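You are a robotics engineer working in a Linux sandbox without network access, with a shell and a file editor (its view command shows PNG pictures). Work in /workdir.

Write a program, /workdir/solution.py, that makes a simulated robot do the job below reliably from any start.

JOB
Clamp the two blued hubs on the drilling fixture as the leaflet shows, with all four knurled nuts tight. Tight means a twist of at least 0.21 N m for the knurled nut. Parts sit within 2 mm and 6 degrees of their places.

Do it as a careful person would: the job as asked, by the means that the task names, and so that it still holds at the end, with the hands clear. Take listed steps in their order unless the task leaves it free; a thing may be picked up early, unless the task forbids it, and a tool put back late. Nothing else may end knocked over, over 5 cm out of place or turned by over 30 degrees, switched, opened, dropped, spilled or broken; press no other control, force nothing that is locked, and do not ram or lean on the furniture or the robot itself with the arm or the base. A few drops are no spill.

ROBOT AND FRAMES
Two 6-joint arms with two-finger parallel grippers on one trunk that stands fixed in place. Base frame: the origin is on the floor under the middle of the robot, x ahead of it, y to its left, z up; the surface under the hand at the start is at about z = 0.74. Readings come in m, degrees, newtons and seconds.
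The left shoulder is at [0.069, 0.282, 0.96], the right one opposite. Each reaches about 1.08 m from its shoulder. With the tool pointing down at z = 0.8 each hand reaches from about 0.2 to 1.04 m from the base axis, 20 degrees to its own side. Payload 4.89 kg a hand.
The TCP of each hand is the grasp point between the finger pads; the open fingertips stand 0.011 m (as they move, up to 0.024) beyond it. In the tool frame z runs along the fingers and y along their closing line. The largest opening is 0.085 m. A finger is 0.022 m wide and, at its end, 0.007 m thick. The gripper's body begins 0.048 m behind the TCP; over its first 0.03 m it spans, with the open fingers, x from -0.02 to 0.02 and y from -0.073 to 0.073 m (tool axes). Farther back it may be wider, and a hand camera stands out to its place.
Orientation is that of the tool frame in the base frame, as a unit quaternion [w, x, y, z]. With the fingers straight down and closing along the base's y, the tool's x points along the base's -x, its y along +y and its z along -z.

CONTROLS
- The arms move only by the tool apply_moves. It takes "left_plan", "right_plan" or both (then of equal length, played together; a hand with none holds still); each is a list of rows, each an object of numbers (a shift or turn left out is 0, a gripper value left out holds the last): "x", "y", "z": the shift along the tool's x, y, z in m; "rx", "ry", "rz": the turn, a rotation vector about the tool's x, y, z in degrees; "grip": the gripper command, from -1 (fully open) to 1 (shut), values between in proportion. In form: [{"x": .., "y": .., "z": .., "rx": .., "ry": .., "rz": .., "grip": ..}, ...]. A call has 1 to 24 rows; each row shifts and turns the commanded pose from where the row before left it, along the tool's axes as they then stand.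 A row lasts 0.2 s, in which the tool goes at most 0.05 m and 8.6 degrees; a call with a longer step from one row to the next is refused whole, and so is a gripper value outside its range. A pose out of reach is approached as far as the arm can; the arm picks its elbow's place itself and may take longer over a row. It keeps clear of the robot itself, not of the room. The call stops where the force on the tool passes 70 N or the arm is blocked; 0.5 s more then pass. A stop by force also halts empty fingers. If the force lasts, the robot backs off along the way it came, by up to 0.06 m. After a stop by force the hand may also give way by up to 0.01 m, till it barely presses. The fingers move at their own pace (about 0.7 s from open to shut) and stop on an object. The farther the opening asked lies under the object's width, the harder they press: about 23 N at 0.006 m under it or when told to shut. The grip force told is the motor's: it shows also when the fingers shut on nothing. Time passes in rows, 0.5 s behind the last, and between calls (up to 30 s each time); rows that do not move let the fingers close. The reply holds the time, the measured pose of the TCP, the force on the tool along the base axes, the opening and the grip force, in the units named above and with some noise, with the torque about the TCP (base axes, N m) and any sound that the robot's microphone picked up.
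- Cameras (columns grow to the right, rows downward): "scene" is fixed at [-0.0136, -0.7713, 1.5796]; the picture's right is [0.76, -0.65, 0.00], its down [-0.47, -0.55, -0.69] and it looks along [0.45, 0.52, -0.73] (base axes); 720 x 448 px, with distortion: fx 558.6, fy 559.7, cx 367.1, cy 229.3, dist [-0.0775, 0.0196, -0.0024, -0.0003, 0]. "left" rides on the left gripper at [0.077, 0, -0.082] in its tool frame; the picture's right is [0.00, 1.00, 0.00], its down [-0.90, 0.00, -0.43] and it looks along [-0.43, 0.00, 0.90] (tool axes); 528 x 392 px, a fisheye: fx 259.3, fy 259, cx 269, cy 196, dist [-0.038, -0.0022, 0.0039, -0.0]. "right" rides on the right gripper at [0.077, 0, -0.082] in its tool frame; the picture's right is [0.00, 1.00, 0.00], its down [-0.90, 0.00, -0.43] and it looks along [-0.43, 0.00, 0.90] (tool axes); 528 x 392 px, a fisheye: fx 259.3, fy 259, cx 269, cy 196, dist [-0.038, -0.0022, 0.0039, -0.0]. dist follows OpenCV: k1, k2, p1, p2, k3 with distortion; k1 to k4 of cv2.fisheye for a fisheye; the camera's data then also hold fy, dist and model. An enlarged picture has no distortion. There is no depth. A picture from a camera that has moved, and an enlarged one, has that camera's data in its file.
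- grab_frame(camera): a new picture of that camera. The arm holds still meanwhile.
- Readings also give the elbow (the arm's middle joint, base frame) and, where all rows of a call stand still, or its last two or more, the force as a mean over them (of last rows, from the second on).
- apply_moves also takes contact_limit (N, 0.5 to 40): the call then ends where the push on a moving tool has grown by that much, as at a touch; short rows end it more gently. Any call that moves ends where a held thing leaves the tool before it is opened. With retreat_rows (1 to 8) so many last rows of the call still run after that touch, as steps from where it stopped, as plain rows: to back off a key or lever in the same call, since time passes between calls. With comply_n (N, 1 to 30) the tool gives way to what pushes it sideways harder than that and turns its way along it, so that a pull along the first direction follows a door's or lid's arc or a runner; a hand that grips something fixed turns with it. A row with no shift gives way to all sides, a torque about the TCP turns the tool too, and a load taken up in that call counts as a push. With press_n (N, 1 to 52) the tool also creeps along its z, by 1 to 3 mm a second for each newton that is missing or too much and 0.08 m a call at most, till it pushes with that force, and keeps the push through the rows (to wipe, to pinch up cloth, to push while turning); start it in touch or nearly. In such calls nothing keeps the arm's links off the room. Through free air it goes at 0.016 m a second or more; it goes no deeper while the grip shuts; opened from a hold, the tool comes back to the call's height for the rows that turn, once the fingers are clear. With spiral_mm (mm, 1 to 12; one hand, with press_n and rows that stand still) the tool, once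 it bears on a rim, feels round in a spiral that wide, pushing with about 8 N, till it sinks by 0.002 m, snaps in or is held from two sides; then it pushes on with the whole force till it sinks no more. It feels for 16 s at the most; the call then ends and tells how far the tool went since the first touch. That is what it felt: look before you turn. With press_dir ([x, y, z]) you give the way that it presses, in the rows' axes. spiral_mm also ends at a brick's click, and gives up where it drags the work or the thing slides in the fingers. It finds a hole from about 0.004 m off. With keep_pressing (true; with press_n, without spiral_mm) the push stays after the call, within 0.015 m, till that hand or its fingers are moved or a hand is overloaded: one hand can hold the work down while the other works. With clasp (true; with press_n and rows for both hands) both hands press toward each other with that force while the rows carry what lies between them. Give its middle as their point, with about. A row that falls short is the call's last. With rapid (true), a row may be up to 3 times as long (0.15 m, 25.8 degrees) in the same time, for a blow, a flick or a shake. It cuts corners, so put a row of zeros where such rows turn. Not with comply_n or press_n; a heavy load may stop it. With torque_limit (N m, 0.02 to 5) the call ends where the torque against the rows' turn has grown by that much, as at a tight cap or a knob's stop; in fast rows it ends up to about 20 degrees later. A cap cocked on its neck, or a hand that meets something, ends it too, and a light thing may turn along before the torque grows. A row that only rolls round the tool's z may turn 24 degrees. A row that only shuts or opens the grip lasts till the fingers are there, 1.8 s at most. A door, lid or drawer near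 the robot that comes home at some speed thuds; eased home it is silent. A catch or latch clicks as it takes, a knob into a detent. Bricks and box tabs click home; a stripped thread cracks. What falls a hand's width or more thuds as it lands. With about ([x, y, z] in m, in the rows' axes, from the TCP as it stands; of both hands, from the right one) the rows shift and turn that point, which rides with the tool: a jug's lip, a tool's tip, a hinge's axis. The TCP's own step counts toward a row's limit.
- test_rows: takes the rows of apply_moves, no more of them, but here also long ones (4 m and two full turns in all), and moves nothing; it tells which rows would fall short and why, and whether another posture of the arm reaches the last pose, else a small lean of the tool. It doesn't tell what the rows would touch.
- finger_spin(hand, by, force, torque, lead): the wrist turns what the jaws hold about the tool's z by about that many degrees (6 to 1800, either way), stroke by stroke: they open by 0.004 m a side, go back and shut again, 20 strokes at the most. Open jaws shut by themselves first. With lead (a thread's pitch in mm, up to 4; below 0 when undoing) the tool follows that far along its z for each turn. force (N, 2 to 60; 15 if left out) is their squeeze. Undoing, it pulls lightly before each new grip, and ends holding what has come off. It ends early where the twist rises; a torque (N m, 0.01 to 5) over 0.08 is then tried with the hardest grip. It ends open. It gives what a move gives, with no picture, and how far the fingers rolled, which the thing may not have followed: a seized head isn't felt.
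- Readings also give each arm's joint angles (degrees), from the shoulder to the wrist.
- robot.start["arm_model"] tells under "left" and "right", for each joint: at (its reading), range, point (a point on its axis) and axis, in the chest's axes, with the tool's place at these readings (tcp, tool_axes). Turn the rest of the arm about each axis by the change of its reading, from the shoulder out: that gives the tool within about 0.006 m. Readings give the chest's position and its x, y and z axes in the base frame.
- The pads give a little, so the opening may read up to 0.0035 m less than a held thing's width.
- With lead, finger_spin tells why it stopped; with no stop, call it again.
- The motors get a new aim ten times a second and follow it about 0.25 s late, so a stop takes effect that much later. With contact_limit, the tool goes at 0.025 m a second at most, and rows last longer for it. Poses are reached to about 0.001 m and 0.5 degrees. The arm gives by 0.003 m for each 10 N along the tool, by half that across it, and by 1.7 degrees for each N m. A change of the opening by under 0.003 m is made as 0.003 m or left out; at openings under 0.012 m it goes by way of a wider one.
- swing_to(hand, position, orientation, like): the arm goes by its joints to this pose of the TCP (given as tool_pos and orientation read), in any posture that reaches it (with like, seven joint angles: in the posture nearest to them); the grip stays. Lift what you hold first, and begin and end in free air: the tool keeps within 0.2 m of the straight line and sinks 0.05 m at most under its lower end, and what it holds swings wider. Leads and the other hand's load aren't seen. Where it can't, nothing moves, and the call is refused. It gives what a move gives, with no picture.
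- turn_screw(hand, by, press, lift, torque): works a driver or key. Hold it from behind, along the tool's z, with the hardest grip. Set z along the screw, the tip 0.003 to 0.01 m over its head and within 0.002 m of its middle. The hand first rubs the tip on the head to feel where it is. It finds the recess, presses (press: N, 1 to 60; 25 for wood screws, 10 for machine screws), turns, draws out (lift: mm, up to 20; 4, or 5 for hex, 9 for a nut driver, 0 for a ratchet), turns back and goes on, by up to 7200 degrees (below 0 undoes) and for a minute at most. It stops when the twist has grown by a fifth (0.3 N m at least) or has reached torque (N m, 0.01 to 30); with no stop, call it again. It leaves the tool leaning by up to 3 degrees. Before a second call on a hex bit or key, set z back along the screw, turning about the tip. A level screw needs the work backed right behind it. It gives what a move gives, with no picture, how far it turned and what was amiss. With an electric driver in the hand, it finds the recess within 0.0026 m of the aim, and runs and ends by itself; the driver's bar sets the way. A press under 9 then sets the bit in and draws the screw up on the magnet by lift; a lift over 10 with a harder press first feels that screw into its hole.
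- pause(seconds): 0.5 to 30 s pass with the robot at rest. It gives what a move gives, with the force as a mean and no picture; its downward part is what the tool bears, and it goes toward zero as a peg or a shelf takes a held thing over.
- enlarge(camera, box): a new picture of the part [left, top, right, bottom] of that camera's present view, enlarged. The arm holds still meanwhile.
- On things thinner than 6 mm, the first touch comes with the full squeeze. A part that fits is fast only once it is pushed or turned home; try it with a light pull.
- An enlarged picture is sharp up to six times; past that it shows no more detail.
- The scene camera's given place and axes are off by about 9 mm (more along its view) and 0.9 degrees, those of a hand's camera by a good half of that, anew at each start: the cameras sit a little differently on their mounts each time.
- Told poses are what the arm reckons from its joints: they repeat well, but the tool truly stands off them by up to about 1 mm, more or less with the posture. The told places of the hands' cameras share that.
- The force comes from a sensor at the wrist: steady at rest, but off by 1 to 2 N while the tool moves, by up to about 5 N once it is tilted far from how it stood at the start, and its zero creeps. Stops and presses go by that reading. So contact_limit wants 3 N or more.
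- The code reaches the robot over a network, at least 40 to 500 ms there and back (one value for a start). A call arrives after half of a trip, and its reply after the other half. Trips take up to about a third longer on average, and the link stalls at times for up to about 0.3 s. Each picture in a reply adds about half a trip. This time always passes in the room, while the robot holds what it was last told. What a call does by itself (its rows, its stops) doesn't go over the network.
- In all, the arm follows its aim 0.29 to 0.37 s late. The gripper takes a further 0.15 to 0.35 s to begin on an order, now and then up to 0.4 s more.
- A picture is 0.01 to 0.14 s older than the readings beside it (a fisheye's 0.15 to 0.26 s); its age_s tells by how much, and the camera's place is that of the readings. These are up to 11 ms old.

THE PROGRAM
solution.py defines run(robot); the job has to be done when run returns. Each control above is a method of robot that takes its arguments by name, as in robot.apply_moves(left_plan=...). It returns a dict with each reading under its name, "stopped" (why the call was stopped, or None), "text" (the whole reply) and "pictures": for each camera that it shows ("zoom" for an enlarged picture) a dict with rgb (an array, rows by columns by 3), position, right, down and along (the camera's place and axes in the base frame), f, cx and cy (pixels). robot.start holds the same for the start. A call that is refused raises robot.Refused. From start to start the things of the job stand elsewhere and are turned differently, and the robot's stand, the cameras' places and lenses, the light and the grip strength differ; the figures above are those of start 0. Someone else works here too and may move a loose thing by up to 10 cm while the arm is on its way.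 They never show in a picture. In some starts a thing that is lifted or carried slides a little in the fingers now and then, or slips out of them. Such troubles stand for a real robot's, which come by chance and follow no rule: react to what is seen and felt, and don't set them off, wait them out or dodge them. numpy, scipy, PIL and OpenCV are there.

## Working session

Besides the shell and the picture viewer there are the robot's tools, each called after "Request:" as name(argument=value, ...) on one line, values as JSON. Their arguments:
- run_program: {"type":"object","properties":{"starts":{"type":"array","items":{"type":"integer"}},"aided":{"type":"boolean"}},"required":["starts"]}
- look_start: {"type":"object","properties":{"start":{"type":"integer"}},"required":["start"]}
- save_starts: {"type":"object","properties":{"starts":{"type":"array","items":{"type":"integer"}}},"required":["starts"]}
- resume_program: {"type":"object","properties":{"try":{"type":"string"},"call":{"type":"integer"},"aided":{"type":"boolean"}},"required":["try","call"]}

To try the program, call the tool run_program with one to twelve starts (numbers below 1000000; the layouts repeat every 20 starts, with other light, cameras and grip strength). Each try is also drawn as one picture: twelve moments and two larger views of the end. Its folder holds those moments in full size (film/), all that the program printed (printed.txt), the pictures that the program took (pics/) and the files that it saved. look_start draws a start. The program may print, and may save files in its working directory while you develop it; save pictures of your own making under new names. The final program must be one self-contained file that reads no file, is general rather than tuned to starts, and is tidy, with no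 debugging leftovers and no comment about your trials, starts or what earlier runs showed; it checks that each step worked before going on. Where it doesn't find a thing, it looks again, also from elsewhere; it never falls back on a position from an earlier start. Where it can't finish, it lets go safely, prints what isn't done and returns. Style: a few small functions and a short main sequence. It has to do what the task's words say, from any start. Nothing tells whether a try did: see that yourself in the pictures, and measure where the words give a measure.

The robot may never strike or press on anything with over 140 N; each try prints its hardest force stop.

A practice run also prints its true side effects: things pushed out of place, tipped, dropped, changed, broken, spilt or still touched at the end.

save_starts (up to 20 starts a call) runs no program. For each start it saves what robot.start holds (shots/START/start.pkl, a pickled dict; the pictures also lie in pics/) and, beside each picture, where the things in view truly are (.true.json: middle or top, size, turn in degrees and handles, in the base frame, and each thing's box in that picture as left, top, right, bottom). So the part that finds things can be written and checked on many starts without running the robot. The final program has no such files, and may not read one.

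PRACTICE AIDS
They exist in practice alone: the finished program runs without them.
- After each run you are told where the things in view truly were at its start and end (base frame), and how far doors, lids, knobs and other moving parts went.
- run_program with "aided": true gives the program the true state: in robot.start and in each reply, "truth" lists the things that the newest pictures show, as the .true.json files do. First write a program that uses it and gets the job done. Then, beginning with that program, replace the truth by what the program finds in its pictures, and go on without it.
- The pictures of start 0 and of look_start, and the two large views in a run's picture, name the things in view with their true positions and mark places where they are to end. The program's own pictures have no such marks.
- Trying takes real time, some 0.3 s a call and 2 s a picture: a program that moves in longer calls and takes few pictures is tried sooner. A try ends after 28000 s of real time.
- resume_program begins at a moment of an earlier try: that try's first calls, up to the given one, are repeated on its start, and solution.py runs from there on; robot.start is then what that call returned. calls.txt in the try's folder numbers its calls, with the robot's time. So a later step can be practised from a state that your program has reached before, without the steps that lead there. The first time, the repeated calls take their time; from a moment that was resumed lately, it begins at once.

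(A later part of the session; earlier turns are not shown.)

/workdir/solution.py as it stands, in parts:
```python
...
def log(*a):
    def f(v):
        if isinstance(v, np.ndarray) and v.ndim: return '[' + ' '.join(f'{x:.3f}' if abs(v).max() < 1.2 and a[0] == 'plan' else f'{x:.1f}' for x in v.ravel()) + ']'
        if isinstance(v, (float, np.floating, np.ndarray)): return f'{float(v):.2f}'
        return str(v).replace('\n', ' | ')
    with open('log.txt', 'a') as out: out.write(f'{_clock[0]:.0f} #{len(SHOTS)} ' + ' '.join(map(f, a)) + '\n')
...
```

```bash
cd /workdir; cut -d' ' -f3- runs/043_start131/log.txt | sed 's/\.[0-9]//g' | cut -c1-250
```

```text
pull [-20 36 28 32 19 45 32 23 47 28 47 31 25 51 36 27 46 31 23 54 37 26 39 29 43 29 41 34 27 41 32 22 49 36 25 45 34 24 44 31 24 44 32 23 41 27] 420 -1259
pull [-13 24 33 17 31 14 24 25 21 19 17 11 14 7 9 6 6 4 4 2 11 13 12 29 24 31 23 28 22 21 19 12 16 26 20 24 21 17 14 -1 7 13 14 20 21 24] 390 -581
pull [-11 36 19 37 21 40 22 42 24 42 25 41 28 42 25 48 26 44 25 47 30 21 47 31 23 42 25 27 42 24 37 19 37 19 32 15 32 16 29 23 30 18 23 22 16 13] 400 -991
pull [-11 37 20 36 20 41 22 44 24 45 26 29 28 28 26 28 32 15 37 16 38 17 36 18 45 18 37 17 40 19 40 19 44 24 47 25 43 22 51 27 36 21 51 23 45 21] 420 -1007
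real 3457 cpu 07 MB 1108 (-1, -1) (-1, -1)
```

```bash
cd /workdir; python3 dev/final.py; cp solution.py /tmp/final_044.py; cp -r src /tmp/src_044; grep -c "log(" solution.py; grep -n "log(" solution.py
```

```text
once []
1505 lines; long: []
2
625:        logs = np.log(blur(self.rgb, 1.0) + 3)
627:        reference = np.median(logs[mat], 0) if mat.mean() > 0.03 else np.log([84, 108, 84])
```

Request:
run_program(starts=[144,145,146,147,148,149,150,151,152,153,154,155], aided=false)

```text
start 144: the program ran to its end; ended at 1231 s after 707 calls; force stops 0; side effects: none; picture: runs/044_start144/film.png
truly, at the start (base frame, m): nest ring middle [0.301, 0.29, 0.756], turned -58.0 degrees; blued hub middle [0.329, -0.088, 0.776], turned 152.0 degrees; nest ring middle [0.467, 0.362, 0.756], turned -133.0 degrees; blued hub middle [0.453, -0.316, 0.776], turned 178.0 degrees; heel post middle [0.466, 0.272, 0.765], turned 11.0 degrees; strap clamp middle [0.593, -0.368, 0.746], turned -140.0 degrees; thick washer middle [0.542, 0.275, 0.768], turned -90.0 degrees; heel post middle [0.337, 0.012, 0.749], turned -77.0 degrees; strap clamp middle [0.565, -0.478, 0.746], turned 134.0 degrees; thick washer middle [0.542, 0.225, 0.768], turned -90.0 degrees; heel post middle [0.333, 0.101, 0.765], turned -42.0 degrees; strap clamp middle [0.648, -0.04, 0.746], turned -13.0 degrees; thick washer middle [0.542, 0.175, 0.768], turned -90.0 degrees; heel post middle [0.67, 0.203, 0.765], turned 164.0 degrees; strap clamp middle [0.341, -0.515, 0.746], turned -172.0 degrees; thick washer middle [0.542, 0.125, 0.768], turned -90.0 degrees
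truly, at the end (base frame, m): nest ring middle [0.495, -0.165, 0.769], turned -88.0 degrees; blued hub middle [0.495, -0.036, 0.795], turned 167.0 degrees; nest ring middle [0.495, -0.036, 0.769], turned -177.0 degrees; blued hub middle [0.496, -0.165, 0.795], turned -167.0 degrees; heel post middle [0.408, -0.035, 0.779], turned -20.0 degrees; strap clamp middle [0.555, -0.165, 0.802], turned -91.0 degrees; thick washer middle [0.553, -0.035, 0.81], turned -103.0 degrees; heel post middle [0.582, -0.165, 0.779], turned -65.0 degrees; strap clamp middle [0.435, -0.165, 0.802], turned 88.0 degrees; thick washer middle [0.437, -0.165, 0.81], turned -123.0 degrees; heel post middle [0.408, -0.165, 0.779], turned -42.0 degrees; strap clamp middle [0.555, -0.035, 0.802], turned -91.0 degrees; thick washer middle [0.554, -0.165, 0.81], turned -76.0 degrees; heel post middle [0.582, -0.035, 0.779], turned 149.0 degrees; strap clamp middle [0.436, -0.035, 0.802], turned 89.0 degrees; thick washer middle [0.437, -0.035, 0.81], turned -81.0 degrees
Both hubs are clamped.
Twist on the nuts in N m: 0.362, 0.397, 0.365, 0.372

start 145: the program ran to its end; ended at 1411 s after 789 calls; force stops 0; side effects: none; picture: runs/044_start145/film.png
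truly, at the start (base frame, m): nest ring middle [0.353, 0.095, 0.756], turned -91.0 degrees; blued hub middle [0.574, -0.382, 0.776], turned -138.0 degrees; nest ring middle [0.375, 0.3, 0.756], turned 7.0 degrees; blued hub middle [0.465, -0.24, 0.776], turned 27.0 degrees; heel post middle [0.428, 0.189, 0.765], turned -171.0 degrees; strap clamp middle [0.601, -0.202, 0.746], turned -97.0 degrees; thick washer middle [0.542, 0.325, 0.768], turned -90.0 degrees; heel post middle [0.382, 0.372, 0.765], turned 128.0 degrees; strap clamp middle [0.342, -0.247, 0.746], turned -79.0 degrees; thick washer middle [0.542, 0.275, 0.768], turned -90.0 degrees; heel post middle [0.465, 0.303, 0.765], turned 70.0 degrees; strap clamp middle [0.642, -0.002, 0.746], turned 19.0 degrees; thick washer middle [0.542, 0.225, 0.768], turned -90.0 degrees; heel post middle [0.594, 0.1, 0.765], turned 30.0 degrees; strap clamp middle [0.396, -0.426, 0.746], turned 87.0 degrees; thick washer middle [0.542, 0.175, 0.768], turned -90.0 degrees
truly, at the end (base frame, m): nest ring middle [0.494, 0.015, 0.769], turned -91.0 degrees; blued hub middle [0.495, -0.115, 0.795], turned -108.0 degrees; nest ring middle [0.495, -0.115, 0.769], turned -41.0 degrees; blued hub middle [0.494, 0.015, 0.795], turned 48.0 degrees; heel post middle [0.408, 0.015, 0.779], turned 174.0 degrees; strap clamp middle [0.555, -0.115, 0.802], turned -91.0 degrees; thick washer middle [0.553, -0.115, 0.81], turned -126.0 degrees; heel post middle [0.408, -0.115, 0.779], turned 112.0 degrees; thick washer middle [0.437, 0.015, 0.81], turned -98.0 degrees; heel post middle [0.582, -0.115, 0.779], turned 8.0 degrees; strap clamp middle [0.555, 0.015, 0.802], turned -91.0 degrees; thick washer middle [0.437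, -0.114, 0.81], turned -75.0 degrees; heel post middle [0.582, 0.015, 0.779], turned -30.0 degrees; strap clamp middle [0.435, -0.115, 0.802], turned 89.0 degrees; thick washer middle [0.553, 0.016, 0.81], turned -79.0 degrees; knurled nut middle [0.437, -0.115, 0.821], turned -177.0 degrees
Both hubs are clamped.
Twist on the nuts in N m: 0.283, 0.300, 0.258, 0.300

start 146: the program ran to its end; ended at 1330 s after 758 calls; force stops 0; side effects: none; picture: runs/044_start146/film.png
truly, at the start (base frame, m): nest ring middle [0.624, 0.226, 0.756], turned 52.0 degrees; blued hub middle [0.61, -0.224, 0.776], turned 52.0 degrees; nest ring middle [0.564, 0.353, 0.756], turned 141.0 degrees; blued hub middle [0.571, -0.48, 0.776], turned -143.0 degrees; heel post middle [0.632, 0.356, 0.765], turned 160.0 degrees; strap clamp middle [0.633, -0.369, 0.746], turned 178.0 degrees; thick washer middle [0.747, 0.296, 0.768], turned -83.0 degrees; heel post middle [0.65, 0.301, 0.765], turned -116.0 degrees; strap clamp middle [0.495, -0.327, 0.746], turned -49.0 degrees; thick washer middle [0.753, 0.246, 0.768], turned -83.0 degrees; heel post middle [0.568, 0.461, 0.765], turned -149.0 degrees; strap clamp middle [0.67, -0.509, 0.746], turned -13.0 degrees; thick washer middle [0.759, 0.196, 0.768], turned -83.0 degrees; heel post middle [0.613, 0.157, 0.765], turned -177.0 degrees; strap clamp middle [0.813, -0.413, 0.746], turned -44.0 degrees; thick washer middle [0.765, 0.147, 0.768], turned -83.0 degrees
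truly, at the end (base frame, m): nest ring middle [0.645, 0.015, 0.769], turned 5.0 degrees; blued hub middle [0.645, 0.015, 0.795], turned 82.0 degrees; nest ring middle [0.645, -0.115, 0.769], turned 92.0 degrees; blued hub middle [0.644, -0.115, 0.795], turned -120.0 degrees; heel post middle [0.558, 0.015, 0.779], turned 130.0 degrees; strap clamp middle [0.705, 0.014, 0.802], turned -90.0 degrees; thick washer middle [0.587, -0.116, 0.81], turned -148.0 degrees; heel post middle [0.558, -0.115, 0.779], turned -150.0 degrees; strap clamp middle [0.585, -0.115, 0.802], turned 89.0 degrees; thick washer middle [0.702, 0.015, 0.81], turned -130.0 degrees; heel post middle [0.732, -0.115, 0.779], turned 166.0 degrees; strap clamp middle [0.585, 0.015, 0.802], turned 89.0 degrees; thick washer middle [0.703, -0.115, 0.81], turned -143.0 degrees; heel post middle [0.732, 0.015, 0.779], turned -177.0 degrees; strap clamp middle [0.705, -0.115, 0.802], turned -91.0 degrees; thick washer middle [0.586, 0.015, 0.81], turned -101.0 degrees
Both hubs are clamped.
Twist on the nuts in N m: 0.280, 0.272, 0.277, 0.258

start 147: the program ran to its end; ended at 1346 s after 703 calls; force stops 0; side effects: none; picture: runs/044_start147/film.png
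truly, at the start (base frame, m): nest ring middle [0.304, 0.095, 0.756], turned 110.0 degrees; blued hub middle [0.597, -0.178, 0.776], turned -5.0 degrees; nest ring middle [0.38, 0.443, 0.756], turned 161.0 degrees; blued hub middle [0.475, -0.392, 0.776], turned -36.0 degrees; heel post middle [0.708, 0.236, 0.765], turned 15.0 degrees; strap clamp middle [0.564, -0.288, 0.746], turned -72.0 degrees; thick washer middle [0.475, 0.287, 0.768], turned -91.0 degrees; heel post middle [0.644, 0.236, 0.765], turned -35.0 degrees; strap clamp middle [0.451, -0.259, 0.746], turned 82.0 degrees; thick washer middle [0.474, 0.237, 0.768], turned -91.0 degrees; heel post middle [0.315, 0.172, 0.765], turned -65.0 degrees; strap clamp middle [0.356, -0.432, 0.746], turned -6.0 degrees; thick washer middle [0.474, 0.187, 0.768], turned -91.0 degrees; heel post middle [0.632, -0.01, 0.765], turned 150.0 degrees; strap clamp middle [0.344, -0.288, 0.746], turned -27.0 degrees; thick washer middle [0.473, 0.137, 0.768], turned -91.0 degrees
truly, at the end (base frame, m): nest ring middle [0.445, 0.015, 0.769], turned 140.0 degrees; blued hub middle [0.444, -0.114, 0.795], turned 2.0 degrees; nest ring middle [0.444, -0.115, 0.769], turned 90.0 degrees; blued hub middle [0.445, 0.015, 0.795], turned 9.0 degrees; heel post middle [0.532, -0.115, 0.779], turned -16.0 degrees; strap clamp middle [0.505, -0.115, 0.802], turned -91.0 degrees; thick washer middle [0.387, -0.115, 0.81], turned -124.0 degrees; heel post middle [0.358, 0.015, 0.779], turned -65.0 degrees; strap clamp middle [0.385, -0.115, 0.802], turned 88.0 degrees; thick washer middle [0.503, 0.015, 0.81], turned -75.0 degrees; heel post middle [0.358, -0.115, 0.779], turned -95.0 degrees; strap clamp middle [0.505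, 0.015, 0.802], turned -90.0 degrees; thick washer middle [0.503, -0.115, 0.81], turned -122.0 degrees; heel post middle [0.532, 0.015, 0.779], turned 151.0 degrees; strap clamp middle [0.385, 0.015, 0.802], turned 89.0 degrees; thick washer middle [0.387, 0.016, 0.81], turned -107.0 degrees
Both hubs are clamped.
Twist on the nuts in N m: 0.372, 0.387, 0.372, 0.338

start 148: the program ran to its end; ended at 1138 s after 515 calls; force stops 0; side effects: none; picture: runs/044_start148/film.png
truly, at the start (base frame, m): nest ring middle [0.676, 0.071, 0.756], turned 75.0 degrees; blued hub middle [0.831, -0.27, 0.776], turned -172.0 degrees; nest ring middle [0.685, 0.174, 0.756], turned -32.0 degrees; blued hub middle [0.637, -0.49, 0.776], turned -164.0 degrees; heel post middle [0.823, 0.416, 0.765], turned 78.0 degrees; strap clamp middle [0.924, -0.355, 0.746], turned 116.0 degrees; thick washer middle [0.803, 0.275, 0.768], turned -80.0 degrees; heel post middle [0.765, 0.343, 0.765], turned -162.0 degrees; strap clamp middle [0.818, -0.435, 0.746], turned 176.0 degrees; thick washer middle [0.812, 0.226, 0.768], turned -80.0 degrees; heel post middle [0.987, 0.125, 0.765], turned -8.0 degrees; strap clamp middle [0.796, -0.52, 0.746], turned 99.0 degrees; thick washer middle [0.821, 0.177, 0.768], turned -80.0 degrees; heel post middle [0.699, 0.345, 0.765], turned -135.0 degrees; strap clamp middle [0.648, -0.384, 0.746], turned -149.0 degrees; thick washer middle [0.829, 0.128, 0.768], turned -80.0 degrees
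truly, at the end (base frame, m): nest ring middle [0.795, -0.035, 0.769], turned 16.0 degrees; blued hub middle [0.795, -0.165, 0.795], turned -157.0 degrees; nest ring middle [0.795, -0.165, 0.769], turned -47.0 degrees; blued hub middle [0.795, -0.035, 0.795], turned -135.0 degrees; heel post middle [0.708, -0.165, 0.779], turned 64.0 degrees; strap clamp middle [0.855, -0.035, 0.802], turned -90.0 degrees; thick washer middle [0.737, -0.035, 0.81], turned -97.0 degrees; heel post middle [0.882, -0.165, 0.779], turned -177.0 degrees; strap clamp middle [0.735, -0.165, 0.802], turned 90.0 degrees; thick washer middle [0.853, -0.164, 0.811], turned -157.0 degrees; heel post middle [0.882, -0.035, 0.779], turned 7.0 degrees; strap clamp middle [0.735, -0.035, 0.802], turned 90.0 degrees; thick washer middle [0.737, -0.164, 0.81], turned -142.0 degrees; heel post middle [0.708, -0.034, 0.779], turned -165.0 degrees; strap clamp middle [0.855, -0.165, 0.802], turned -90.0 degrees; thick washer middle [0.852, -0.035, 0.81], turned -98.0 degrees
Stopped: there is no way to take a knurled nut.
Not done: 1 knurled nut(s) to put in place, 4 nut(s) to tighten.
Twist on the nuts in N m: none

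start 149: the program ran to its end; ended at 1417 s after 822 calls; force stops 0; side effects: none; picture: runs/044_start149/film.png
truly, at the start (base frame, m): nest ring middle [0.449, -0.006, 0.756], turned -158.0 degrees; blued hub middle [0.543, -0.374, 0.776], turned -174.0 degrees; nest ring middle [0.477, 0.391, 0.756], turned 0.0 degrees; blued hub middle [0.732, -0.059, 0.776], turned -35.0 degrees; heel post middle [0.75, 0.185, 0.765], turned -43.0 degrees; strap clamp middle [0.636, -0.19, 0.746], turned -58.0 degrees; thick washer middle [0.593, 0.412, 0.768], turned -73.0 degrees; heel post middle [0.746, 0.051, 0.765], turned 14.0 degrees; strap clamp middle [0.755, -0.309, 0.746], turned -170.0 degrees; thick washer middle [0.607, 0.364, 0.768], turned -73.0 degrees; heel post middle [0.592, 0.496, 0.765], turned -135.0 degrees; strap clamp middle [0.427, -0.125, 0.746], turned -100.0 degrees; thick washer middle [0.621, 0.316, 0.768], turned -73.0 degrees; heel post middle [0.752, 0.138, 0.765], turned -14.0 degrees; strap clamp middle [0.643, -0.091, 0.746], turned 159.0 degrees; thick washer middle [0.636, 0.268, 0.768], turned -73.0 degrees
truly, at the end (base frame, m): nest ring middle [0.595, 0.035, 0.769], turned -166.0 degrees; blued hub middle [0.595, 0.034, 0.795], turned -130.0 degrees; nest ring middle [0.595, 0.165, 0.769], turned -28.0 degrees; blued hub middle [0.594, 0.165, 0.795], turned 0.0 degrees; heel post middle [0.682, 0.165, 0.779], turned -58.0 degrees; strap clamp middle [0.655, 0.035, 0.802], turned -92.0 degrees; thick washer middle [0.537, 0.165, 0.81], turned -135.0 degrees; heel post middle [0.508, 0.035, 0.779], turned 2.0 degrees; strap clamp middle [0.535, 0.165, 0.802], turned 88.0 degrees; thick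 washer middle [0.653, 0.034, 0.81], turned -162.0 degrees; heel post middle [0.508, 0.165, 0.779], turned -166.0 degrees; strap clamp middle [0.655, 0.165, 0.802], turned -92.0 degrees; thick washer middle [0.537, 0.034, 0.81], turned 167.0 degrees; heel post middle [0.682, 0.035, 0.779], turned -14.0 degrees; strap clamp middle [0.535, 0.035, 0.802], turned 89.0 degrees; thick washer middle [0.653, 0.165, 0.81], turned -94.0 degrees
Both hubs are clamped.
Twist on the nuts in N m: 0.383, 0.453, 0.450, 0.343

start 150: the program ran to its end; ended at 1431 s after 701 calls; force stops 0; side effects: none; picture: runs/044_start150/film.png
truly, at the start (base frame, m): nest ring middle [0.286, 0.133, 0.756], turned 146.0 degrees; blued hub middle [0.382, -0.236, 0.776], turned 99.0 degrees; nest ring middle [0.357, 0.316, 0.756], turned 27.0 degrees; blued hub middle [0.501, -0.375, 0.776], turned 115.0 degrees; heel post middle [0.331, 0.236, 0.765], turned -152.0 degrees; strap clamp middle [0.291, -0.413, 0.746], turned -11.0 degrees; thick washer middle [0.492, 0.325, 0.768], turned -90.0 degrees; heel post middle [0.26, 0.203, 0.765], turned 30.0 degrees; strap clamp middle [0.488, -0.234, 0.746], turned -117.0 degrees; thick washer middle [0.492, 0.275, 0.768], turned -90.0 degrees; heel post middle [0.449, 0.179, 0.765], turned -172.0 degrees; strap clamp middle [0.628, -0.235, 0.746], turned 171.0 degrees; thick washer middle [0.492, 0.225, 0.768], turned -90.0 degrees; heel post middle [0.28, -0.063, 0.765], turned -115.0 degrees; strap clamp middle [0.425, -0.555, 0.746], turned -168.0 degrees; thick washer middle [0.492, 0.175, 0.768], turned -90.0 degrees
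truly, at the end (base frame, m): nest ring middle [0.445, 0.015, 0.769], turned 116.0 degrees; blued hub middle [0.445, 0.015, 0.795], turned 130.0 degrees; nest ring middle [0.446, -0.115, 0.769], turned 41.0 degrees; blued hub middle [0.446, -0.115, 0.795], turned 165.0 degrees; heel post middle [0.358, 0.016, 0.779], turned 177.0 degrees; strap clamp middle [0.385, 0.015, 0.802], turned 89.0 degrees; thick washer middle [0.387, -0.114, 0.81], turned -168.0 degrees; heel post middle [0.532, -0.115, 0.779], turned -89.0 degrees; strap clamp middle [0.505, -0.115, 0.802], turned -91.0 degrees; thick washer middle [0.502, 0.015, 0.81], turned -101.0 degrees; heel post middle [0.532, 0.015, 0.779], turned 158.0 degrees; strap clamp middle [0.385, -0.115, 0.802], turned 89.0 degrees; thick washer middle [0.503, -0.114, 0.81], turned -100.0 degrees; heel post middle [0.358, -0.115, 0.779], turned -101.0 degrees; strap clamp middle [0.505, 0.015, 0.802], turned -90.0 degrees; thick washer middle [0.387, 0.016, 0.81], turned -61.0 degrees
Both hubs are clamped.
Twist on the nuts in N m: 0.310, 0.338, 0.362, 0.403

start 151: the program ran to its end; ended at 1545 s after 839 calls; force stops 2, the hardest at 70 N; side effects: none; picture: runs/044_start151/film.png
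truly, at the start (base frame, m): nest ring middle [0.575, 0.447, 0.756], turned -29.0 degrees; blued hub middle [0.837, -0.327, 0.776], turned 4.0 degrees; nest ring middle [0.88, 0.329, 0.756], turned -71.0 degrees; blued hub middle [0.663, -0.234, 0.776], turned -8.0 degrees; heel post middle [0.8, 0.447, 0.765], turned 29.0 degrees; strap clamp middle [0.525, -0.175, 0.746], turned 120.0 degrees; thick washer middle [0.742, 0.375, 0.768], turned -90.0 degrees; heel post middle [0.677, 0.198, 0.765], turned 99.0 degrees; strap clamp middle [0.641, -0.41, 0.746], turned 43.0 degrees; thick washer middle [0.742, 0.325, 0.768], turned -90.0 degrees; heel post middle [0.705, 0.145, 0.765], turned -162.0 degrees; strap clamp middle [0.568, -0.269, 0.746], turned 62.0 degrees; thick washer middle [0.742, 0.275, 0.768], turned -90.0 degrees; heel post middle [0.572, 0.005, 0.765], turned 19.0 degrees; strap clamp middle [0.804, -0.176, 0.746], turned -175.0 degrees; thick washer middle [0.742, 0.225, 0.768], turned -90.0 degrees
truly, at the end (base frame, m): nest ring middle [0.695, -0.065, 0.769], turned -71.0 degrees; blued hub middle [0.696, 0.066, 0.795], turned 33.0 degrees; nest ring middle [0.695, 0.065, 0.769], turned -87.0 degrees; blued hub middle [0.695, -0.065, 0.795], turned 7.0 degrees; heel post middle [0.782, 0.065, 0.779], turned -2.0 degrees; strap clamp middle [0.635, 0.065, 0.802], turned 89.0 degrees; thick washer middle [0.753, 0.065, 0.81], turned -132.0 degrees; heel post middle [0.782, -0.065, 0.779], turned -94.0 degrees; strap clamp middle [0.635, -0.065, 0.802], turned 90.0 degrees; thick washer middle [0.753, -0.065, 0.81], turned -102.0 degrees; heel post middle [0.608, -0.065, 0.779], turned -60.0 degrees; strap clamp middle [0.755, 0.065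, 0.802], turned -91.0 degrees; thick washer middle [0.637, -0.065, 0.81], turned -53.0 degrees; heel post middle [0.608, 0.065, 0.779], turned 19.0 degrees; strap clamp middle [0.755, -0.065, 0.802], turned -91.0 degrees; thick washer middle [0.637, 0.065, 0.81], turned -86.0 degrees
Both hubs are clamped.
Twist on the nuts in N m: 0.318, 0.307, 0.335, 0.338

start 152: the program ran to its end; ended at 1631 s after 743 calls; force stops 0; side effects: none; picture: runs/044_start152/film.png
truly, at the start (base frame, m): nest ring middle [0.316, -0.019, 0.756], turned 108.0 degrees; blued hub middle [0.451, -0.11, 0.776], turned 94.0 degrees; nest ring middle [0.464, 0.532, 0.756], turned 82.0 degrees; blued hub middle [0.74, -0.252, 0.776], turned 109.0 degrees; heel post middle [0.415, 0.28, 0.765], turned 49.0 degrees; strap clamp middle [0.566, -0.156, 0.746], turned -64.0 degrees; thick washer middle [0.55, 0.392, 0.768], turned -92.0 degrees; heel post middle [0.423, 0.236, 0.765], turned 142.0 degrees; strap clamp middle [0.454, -0.205, 0.746], turned 164.0 degrees; thick washer middle [0.548, 0.342, 0.768], turned -92.0 degrees; heel post middle [0.386, 0.502, 0.765], turned 69.0 degrees; strap clamp middle [0.63, -0.341, 0.746], turned -159.0 degrees; thick washer middle [0.546, 0.292, 0.768], turned -92.0 degrees; heel post middle [0.364, 0.358, 0.765], turned 18.0 degrees; strap clamp middle [0.348, -0.21, 0.746], turned -112.0 degrees; thick washer middle [0.544, 0.242, 0.768], turned -92.0 degrees
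truly, at the end (base frame, m): nest ring middle [0.495, -0.015, 0.769], turned 121.0 degrees; blued hub middle [0.495, -0.015, 0.795], turned 91.0 degrees; nest ring middle [0.494, 0.115, 0.769], turned 41.0 degrees; blued hub middle [0.494, 0.115, 0.795], turned 155.0 degrees; heel post middle [0.582, 0.115, 0.779], turned 18.0 degrees; strap clamp middle [0.555, 0.114, 0.802], turned -91.0 degrees; thick washer middle [0.437, -0.014, 0.81], turned -149.0 degrees; heel post middle [0.408, 0.115, 0.779], turned 111.0 degrees; strap clamp middle [0.435, 0.115, 0.802], turned 89.0 degrees; thick washer middle [0.553, -0.015, 0.81], turned -147.0 degrees; heel post middle [0.408, -0.015, 0.779], turned 38.0 degrees; strap clamp middle [0.555, -0.015, 0.802], turned -92.0 degrees; thick washer middle [0.437, 0.115, 0.81], turned -149.0 degrees; heel post middle [0.582, -0.015, 0.779], turned -24.0 degrees; strap clamp middle [0.435, -0.015, 0.802], turned 89.0 degrees; thick washer middle [0.553, 0.115, 0.81], turned -133.0 degrees
Both hubs are clamped.
Twist on the nuts in N m: 0.292, 0.292, 0.295, 0.305

start 153: the program ran to its end; ended at 1284 s after 700 calls; force stops 0; side effects: none; picture: runs/044_start153/film.png
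truly, at the start (base frame, m): nest ring middle [0.525, 0.021, 0.756], turned 90.0 degrees; blued hub middle [0.477, -0.142, 0.776], turned -98.0 degrees; nest ring middle [0.506, 0.274, 0.756], turned -10.0 degrees; blued hub middle [0.537, -0.557, 0.776], turned -139.0 degrees; heel post middle [0.779, 0.259, 0.765], turned 81.0 degrees; strap clamp middle [0.683, -0.328, 0.746], turned 149.0 degrees; thick washer middle [0.668, 0.25, 0.768], turned -87.0 degrees; heel post middle [0.837, 0.209, 0.765], turned -13.0 degrees; strap clamp middle [0.585, -0.343, 0.746], turned -140.0 degrees; thick washer middle [0.67, 0.2, 0.768], turned -87.0 degrees; heel post middle [0.844, 0.307, 0.765], turned 48.0 degrees; strap clamp middle [0.781, -0.404, 0.746], turned -114.0 degrees; thick washer middle [0.673, 0.15, 0.768], turned -87.0 degrees; heel post middle [0.689, 0.036, 0.765], turned 84.0 degrees; strap clamp middle [0.701, -0.552, 0.746], turned 89.0 degrees; thick washer middle [0.675, 0.1, 0.768], turned -87.0 degrees
truly, at the end (base frame, m): nest ring middle [0.645, -0.215, 0.769], turned 14.0 degrees; blued hub middle [0.645, -0.085, 0.795], turned -98.0 degrees; nest ring middle [0.645, -0.085, 0.769], turned -41.0 degrees; blued hub middle [0.645, -0.215, 0.795], turned -109.0 degrees; heel post middle [0.558, -0.085, 0.779], turned 50.0 degrees; strap clamp middle [0.585, -0.215, 0.802], turned 89.0 degrees; thick washer middle [0.703, -0.085, 0.81], turned -143.0 degrees; heel post middle [0.558, -0.215, 0.779], turned -43.0 degrees; strap clamp middle [0.705, -0.085, 0.802], turned -90.0 degrees; thick washer middle [0.703, -0.216, 0.81], turned -149.0 degrees; heel post middle [0.732, -0.215, 0.779], turned 18.0 degrees; strap clamp middle [0.705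, -0.215, 0.802], turned -91.0 degrees; thick washer middle [0.587, -0.214, 0.81], turned -166.0 degrees; heel post middle [0.732, -0.085, 0.779], turned 70.0 degrees; strap clamp middle [0.585, -0.085, 0.802], turned 89.0 degrees; thick washer middle [0.587, -0.085, 0.81], turned -103.0 degrees
Both hubs are clamped.
Twist on the nuts in N m: 0.400, 0.412, 0.400, 0.438

start 154: the program ran to its end; ended at 1266 s after 714 calls; force stops 0; side effects: none; picture: runs/044_start154/film.png
truly, at the start (base frame, m): nest ring middle [0.465, 0.301, 0.756], turned 106.0 degrees; blued hub middle [0.736, -0.437, 0.776], turned 79.0 degrees; nest ring middle [0.434, 0.147, 0.756], turned -132.0 degrees; blued hub middle [0.649, -0.558, 0.776], turned -94.0 degrees; heel post middle [0.594, 0.007, 0.765], turned -160.0 degrees; strap clamp middle [0.639, -0.474, 0.746], turned 99.0 degrees; thick washer middle [0.647, 0.201, 0.768], turned -84.0 degrees; heel post middle [0.702, 0.287, 0.765], turned -47.0 degrees; strap clamp middle [0.485, -0.336, 0.746], turned 7.0 degrees; thick washer middle [0.652, 0.151, 0.768], turned -84.0 degrees; heel post middle [0.563, 0.082, 0.765], turned -9.0 degrees; strap clamp middle [0.45, -0.447, 0.746], turned -24.0 degrees; thick washer middle [0.657, 0.101, 0.768], turned -84.0 degrees; heel post middle [0.404, -0.096, 0.765], turned -144.0 degrees; strap clamp middle [0.607, -0.328, 0.746], turned 128.0 degrees; thick washer middle [0.663, 0.052, 0.768], turned -84.0 degrees
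truly, at the end (base frame, m): nest ring middle [0.545, -0.215, 0.769], turned 60.0 degrees; blued hub middle [0.545, -0.216, 0.795], turned 110.0 degrees; nest ring middle [0.545, -0.085, 0.769], turned -150.0 degrees; blued hub middle [0.545, -0.085, 0.795], turned -49.0 degrees; heel post middle [0.632, -0.085, 0.779], turned 125.0 degrees; strap clamp middle [0.485, -0.085, 0.802], turned 89.0 degrees; thick washer middle [0.602, -0.215, 0.81], turned -120.0 degrees; heel post middle [0.458, -0.215, 0.779], turned -78.0 degrees; strap clamp middle [0.605, -0.215, 0.802], turned -91.0 degrees; thick washer middle [0.603, -0.085, 0.81], turned -98.0 degrees; heel post middle [0.632, -0.215, 0.779], turned -40.0 degrees; strap clamp middle [0.605, -0.085, 0.802], turned -90.0 degrees; thick washer middle [0.487, -0.084, 0.81], turned -76.0 degrees; heel post middle [0.458, -0.085, 0.779], turned -130.0 degrees; strap clamp middle [0.485, -0.215, 0.802], turned 88.0 degrees; thick washer middle [0.487, -0.215, 0.81], turned -36.0 degrees
Both hubs are clamped.
Twist on the nuts in N m: 0.318, 0.340, 0.307, 0.315

start 155: the program ran to its end; ended at 1411 s after 724 calls; force stops 0; side effects: none; picture: runs/044_start155/film.png
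truly, at the start (base frame, m): nest ring middle [0.433, -0.086, 0.756], turned 83.0 degrees; blued hub middle [0.437, -0.208, 0.776], turned 35.0 degrees; nest ring middle [0.443, 0.033, 0.756], turned 101.0 degrees; blued hub middle [0.541, -0.418, 0.776], turned 78.0 degrees; heel post middle [0.759, 0.271, 0.765], turned 11.0 degrees; strap clamp middle [0.559, -0.574, 0.746], turned 24.0 degrees; thick washer middle [0.647, 0.244, 0.768], turned -85.0 degrees; heel post middle [0.544, 0.388, 0.765], turned 136.0 degrees; strap clamp middle [0.725, -0.227, 0.746], turned -23.0 degrees; thick washer middle [0.651, 0.195, 0.768], turned -85.0 degrees; heel post middle [0.475, 0.284, 0.765], turned -143.0 degrees; strap clamp middle [0.685, -0.344, 0.746], turned -173.0 degrees; thick washer middle [0.656, 0.145, 0.768], turned -85.0 degrees; heel post middle [0.772, 0.074, 0.765], turned -86.0 degrees; strap clamp middle [0.641, -0.533, 0.746], turned 91.0 degrees; thick washer middle [0.66, 0.095, 0.768], turned -85.0 degrees
truly, at the end (base frame, m): nest ring middle [0.595, -0.165, 0.769], turned 68.0 degrees; blued hub middle [0.595, -0.034, 0.795], turned 45.0 degrees; nest ring middle [0.595, -0.035, 0.769], turned 100.0 degrees; blued hub middle [0.596, -0.165, 0.795], turned 108.0 degrees; heel post middle [0.682, -0.035, 0.779], turned -18.0 degrees; strap clamp middle [0.655, -0.035, 0.802], turned -90.0 degrees; thick washer middle [0.653, -0.035, 0.81], turned -97.0 degrees; heel post middle [0.508, -0.035, 0.779], turned 91.0 degrees; strap clamp middle [0.535, -0.035, 0.802], turned 90.0 degrees; thick washer middle [0.537, -0.165, 0.81], turned -117.0 degrees; heel post middle [0.682, -0.165, 0.779], turned -173.0 degrees; strap clamp middle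 [0.535, -0.165, 0.802], turned 90.0 degrees; thick washer middle [0.537, -0.035, 0.81], turned -98.0 degrees; heel post middle [0.508, -0.165, 0.779], turned -101.0 degrees; strap clamp middle [0.655, -0.165, 0.802], turned -91.0 degrees; thick washer middle [0.653, -0.165, 0.81], turned -103.0 degrees
Both hubs are clamped.
Twist on the nuts in N m: 0.305, 0.323, 0.297, 0.312
```

```bash
cd /workdir; ls runs | tail -20; ls runs/044_start148 runs/044_start148/pics | head -80; cat runs/044_start148/printed.txt; cmp solution.py /tmp/final_044.py && echo same
```

```text
036_start143
037_start140
038_start140
039_start140
040_start140
041_start131
042_start140
043_start131
044_start144
044_start145
044_start146
044_start147
044_start148
044_start149
044_start150
044_start151
044_start152
044_start153
044_start154
044_start155
runs/044_start148:
calls.txt
film
film.png
pics
printed.txt
solution.py

runs/044_start148/pics:
000_left.json
000_left.png
000_right.json
000_right.png
000_scene.json
000_scene.png
004_zoom.json
004_zoom.png
006_zoom.json
006_zoom.png
009_zoom.json
009_zoom.png
011_zoom.json
011_zoom.png
014_zoom.json
014_zoom.png
016_zoom.json
016_zoom.png
019_zoom.json
019_zoom.png
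021_zoom.json
021_zoom.png
024_zoom.json
024_zoom.png
026_zoom.json
026_zoom.png
029_zoom.json
029_zoom.png
031_zoom.json
031_zoom.png
033_zoom.json
033_zoom.png
038_zoom.json
038_zoom.png
040_zoom.json
040_zoom.png
043_zoom.json
043_zoom.png
045_zoom.json
045_zoom.png
048_zoom.json
048_zoom.png
050_zoom.json
050_zoom.png
053_zoom.json
053_zoom.png
057_zoom.json
057_zoom.png
059_zoom.json
059_zoom.png
062_zoom.json
062_zoom.png
064_zoom.json
064_zoom.png
072_zoom.json
072_zoom.png
074_zoom.json
074_zoom.png
080_zoom.json
080_zoom.png
086_zoom.json
086_zoom.png
090_zoom.json
090_zoom.png
093_zoom.json
093_zoom.png
100_zoom.json
100_zoom.png
105_zoom.json
105_zoom.png
110_zoom.json
Stopped: there is no way to take a knurled nut.
Not done: 1 knurled nut(s) to put in place, 4 nut(s) to tighten.
Twist on the nuts in N m: none
same
```

View /workdir/runs/044_start148/film.png

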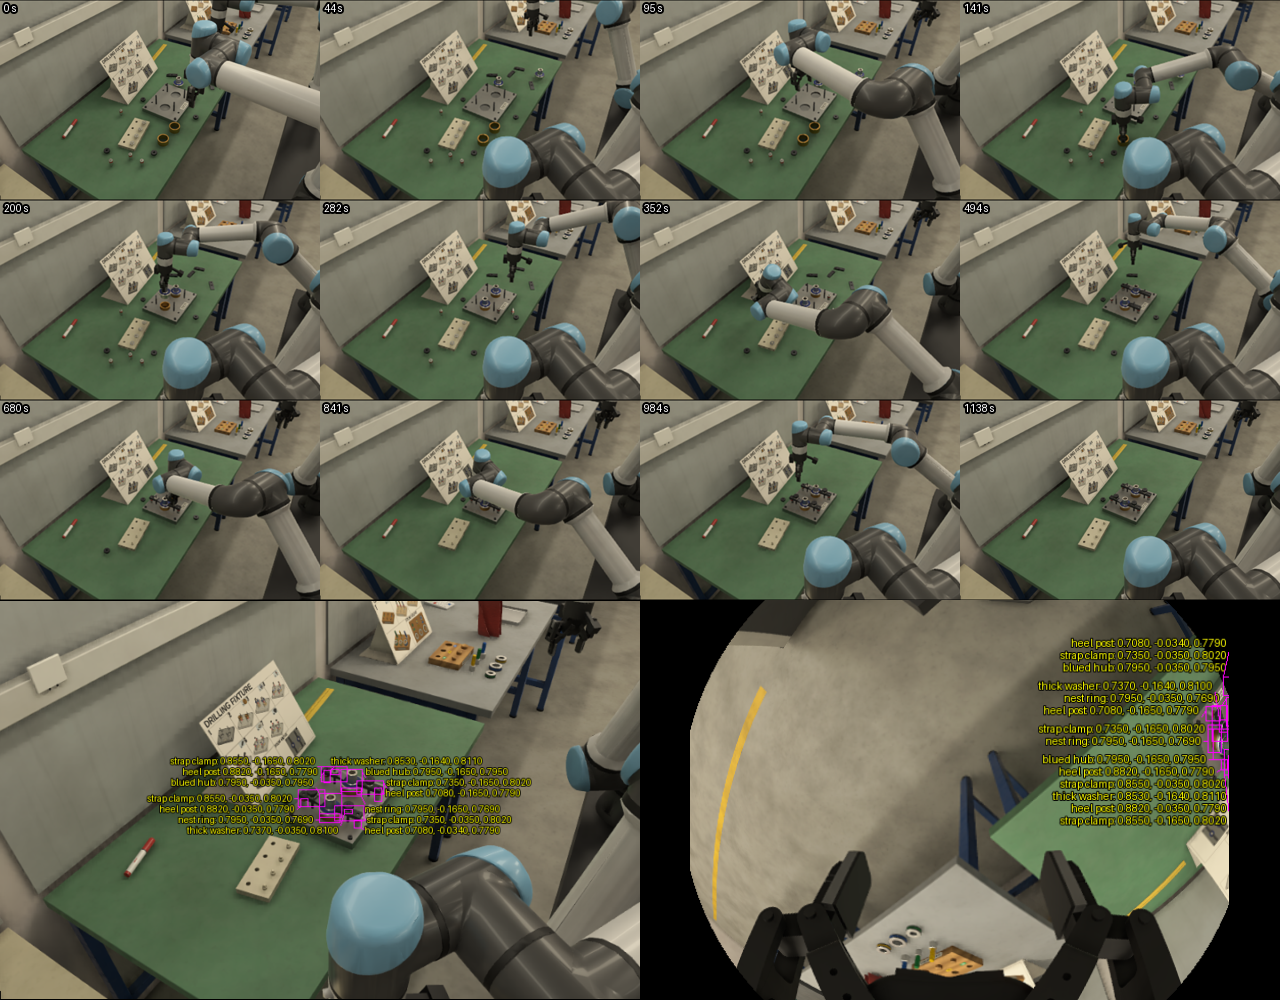

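```bash
cd /workdir; wc -l runs/044_start148/calls.txt; tail -150 runs/044_start148/calls.txt | cut -c1-200; ls runs/044_start148/pics | tail -40
```

```text
515 runs/044_start148/calls.txt
366 633.6 s apply_moves
367 633.7 s enlarge
368 635.7 s apply_moves
369 637.8 s apply_moves
370 638.0 s test_rows
371 643.1 s apply_moves
372 643.1 s enlarge
373 644.4 s apply_moves
374 647.1 s apply_moves
375 648.8 s apply_moves
376 650.0 s apply_moves
377 650.1 s enlarge
378 655.5 s apply_moves
379 656.4 s apply_moves
380 658.3 s apply_moves
381 662.6 s apply_moves
382 666.9 s apply_moves
383 671.1 s apply_moves
384 675.4 s apply_moves
385 679.7 s apply_moves
386 683.8 s apply_moves
387 688.1 s apply_moves
388 692.4 s apply_moves
389 696.7 s apply_moves
390 701.1 s apply_moves
391 705.7 s apply_moves
392 710.0 s apply_moves
393 714.2 s apply_moves
394 715.5 s apply_moves
395 716.8 s apply_moves
396 722.4 s apply_moves
397 722.4 s test_rows
398 727.3 s apply_moves
399 728.4 s apply_moves
400 728.5 s enlarge
401 730.4 s apply_moves
402 730.4 s enlarge
403 732.4 s apply_moves
404 734.5 s apply_moves
405 734.7 s test_rows
406 739.0 s apply_moves
407 739.0 s enlarge
408 740.2 s apply_moves
409 742.9 s apply_moves
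410 744.6 s apply_moves
411 745.9 s apply_moves
412 746.0 s enlarge
413 751.2 s apply_moves
414 752.1 s apply_moves
415 754.0 s apply_moves
416 758.2 s apply_moves
417 762.5 s apply_moves
418 767.2 s apply_moves
419 771.5 s apply_moves
420 775.8 s apply_moves
421 780.5 s apply_moves
422 784.8 s apply_moves
423 789.5 s apply_moves
424 794.0 s apply_moves
425 798.3 s apply_moves
426 802.6 s apply_moves
427 807.3 s apply_moves
428 811.4 s apply_moves
429 812.7 s apply_moves
430 814.0 s apply_moves
431 818.5 s apply_moves
432 818.5 s test_rows
433 823.2 s apply_moves
434 824.1 s apply_moves
435 824.2 s enlarge
436 826.1 s apply_moves
437 826.1 s enlarge
438 828.1 s apply_moves
439 830.0 s apply_moves
440 830.2 s test_rows
441 835.7 s apply_moves
442 837.2 s apply_moves
443 837.3 s enlarge
444 838.5 s apply_moves
445 841.0 s apply_moves
446 842.3 s apply_moves
447 843.6 s apply_moves
448 843.6 s enlarge
449 849.2 s apply_moves
450 854.7 s apply_moves
451 856.4 s apply_moves
452 857.3 s apply_moves
453 859.2 s apply_moves
454 864.3 s apply_moves
455 868.5 s apply_moves
456 872.8 s apply_moves
457 877.5 s apply_moves
458 882.0 s apply_moves
459 886.3 s apply_moves
460 890.8 s apply_moves
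461 895.3 s apply_moves
462 899.8 s apply_moves
463 904.1 s apply_moves
464 908.6 s apply_moves
465 913.3 s apply_moves
466 917.7 s apply_moves
467 919.0 s apply_moves
468 920.3 s apply_moves
469 922.0 s apply_moves
470 926.0 s apply_moves
471 926.1 s enlarge
472 928.1 s apply_moves
473 929.8 s apply_moves
474 929.9 s enlarge
475 931.4 s apply_moves
476 934.7 s apply_moves
477 934.8 s enlarge
478 938.5 s apply_moves
479 938.6 s enlarge
480 942.3 s apply_moves
481 942.4 s enlarge
482 973.3 s apply_moves
483 978.8 s apply_moves
484 980.5 s apply_moves
485 980.5 s enlarge
486 984.3 s apply_moves
487 984.3 s enlarge
488 988.1 s apply_moves
489 988.1 s enlarge
490 1015.2 s apply_moves
491 1019.7 s apply_moves
492 1019.7 s enlarge
493 1028.8 s apply_moves
494 1032.0 s apply_moves
495 1032.1 s enlarge
496 1035.8 s apply_moves
497 1035.9 s enlarge
498 1039.7 s apply_moves
499 1039.7 s enlarge
500 1070.6 s apply_moves
501 1075.2 s apply_moves
502 1075.2 s enlarge
503 1084.7 s apply_moves
504 1088.0 s apply_moves
505 1088.0 s enlarge
506 1091.8 s apply_moves
507 1091.8 s enlarge
508 1095.6 s apply_moves
509 1095.7 s enlarge
510 1126.2 s apply_moves
511 1130.6 s apply_moves
512 1130.7 s enlarge
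513 1132.1 s apply_moves
514 1136.6 s apply_moves
515 1137.5 s apply_moves
486_zoom.json
486_zoom.png
492_zoom.json
492_zoom.png
498_zoom.json
498_zoom.png
522_zoom.json
522_zoom.png
525_zoom.json
525_zoom.png
529_zoom.json
529_zoom.png
531_zoom.json
531_zoom.png
533_zoom.json
533_zoom.png
537_zoom.json
537_zoom.png
540_zoom.json
540_zoom.png
542_zoom.json
542_zoom.png
545_zoom.json
545_zoom.png
548_zoom.json
548_zoom.png
550_zoom.json
550_zoom.png
553_zoom.json
553_zoom.png
556_zoom.json
556_zoom.png
559_zoom.json
559_zoom.png
561_zoom.json
561_zoom.png
564_zoom.json
564_zoom.png
567_zoom.json
567_zoom.png
```

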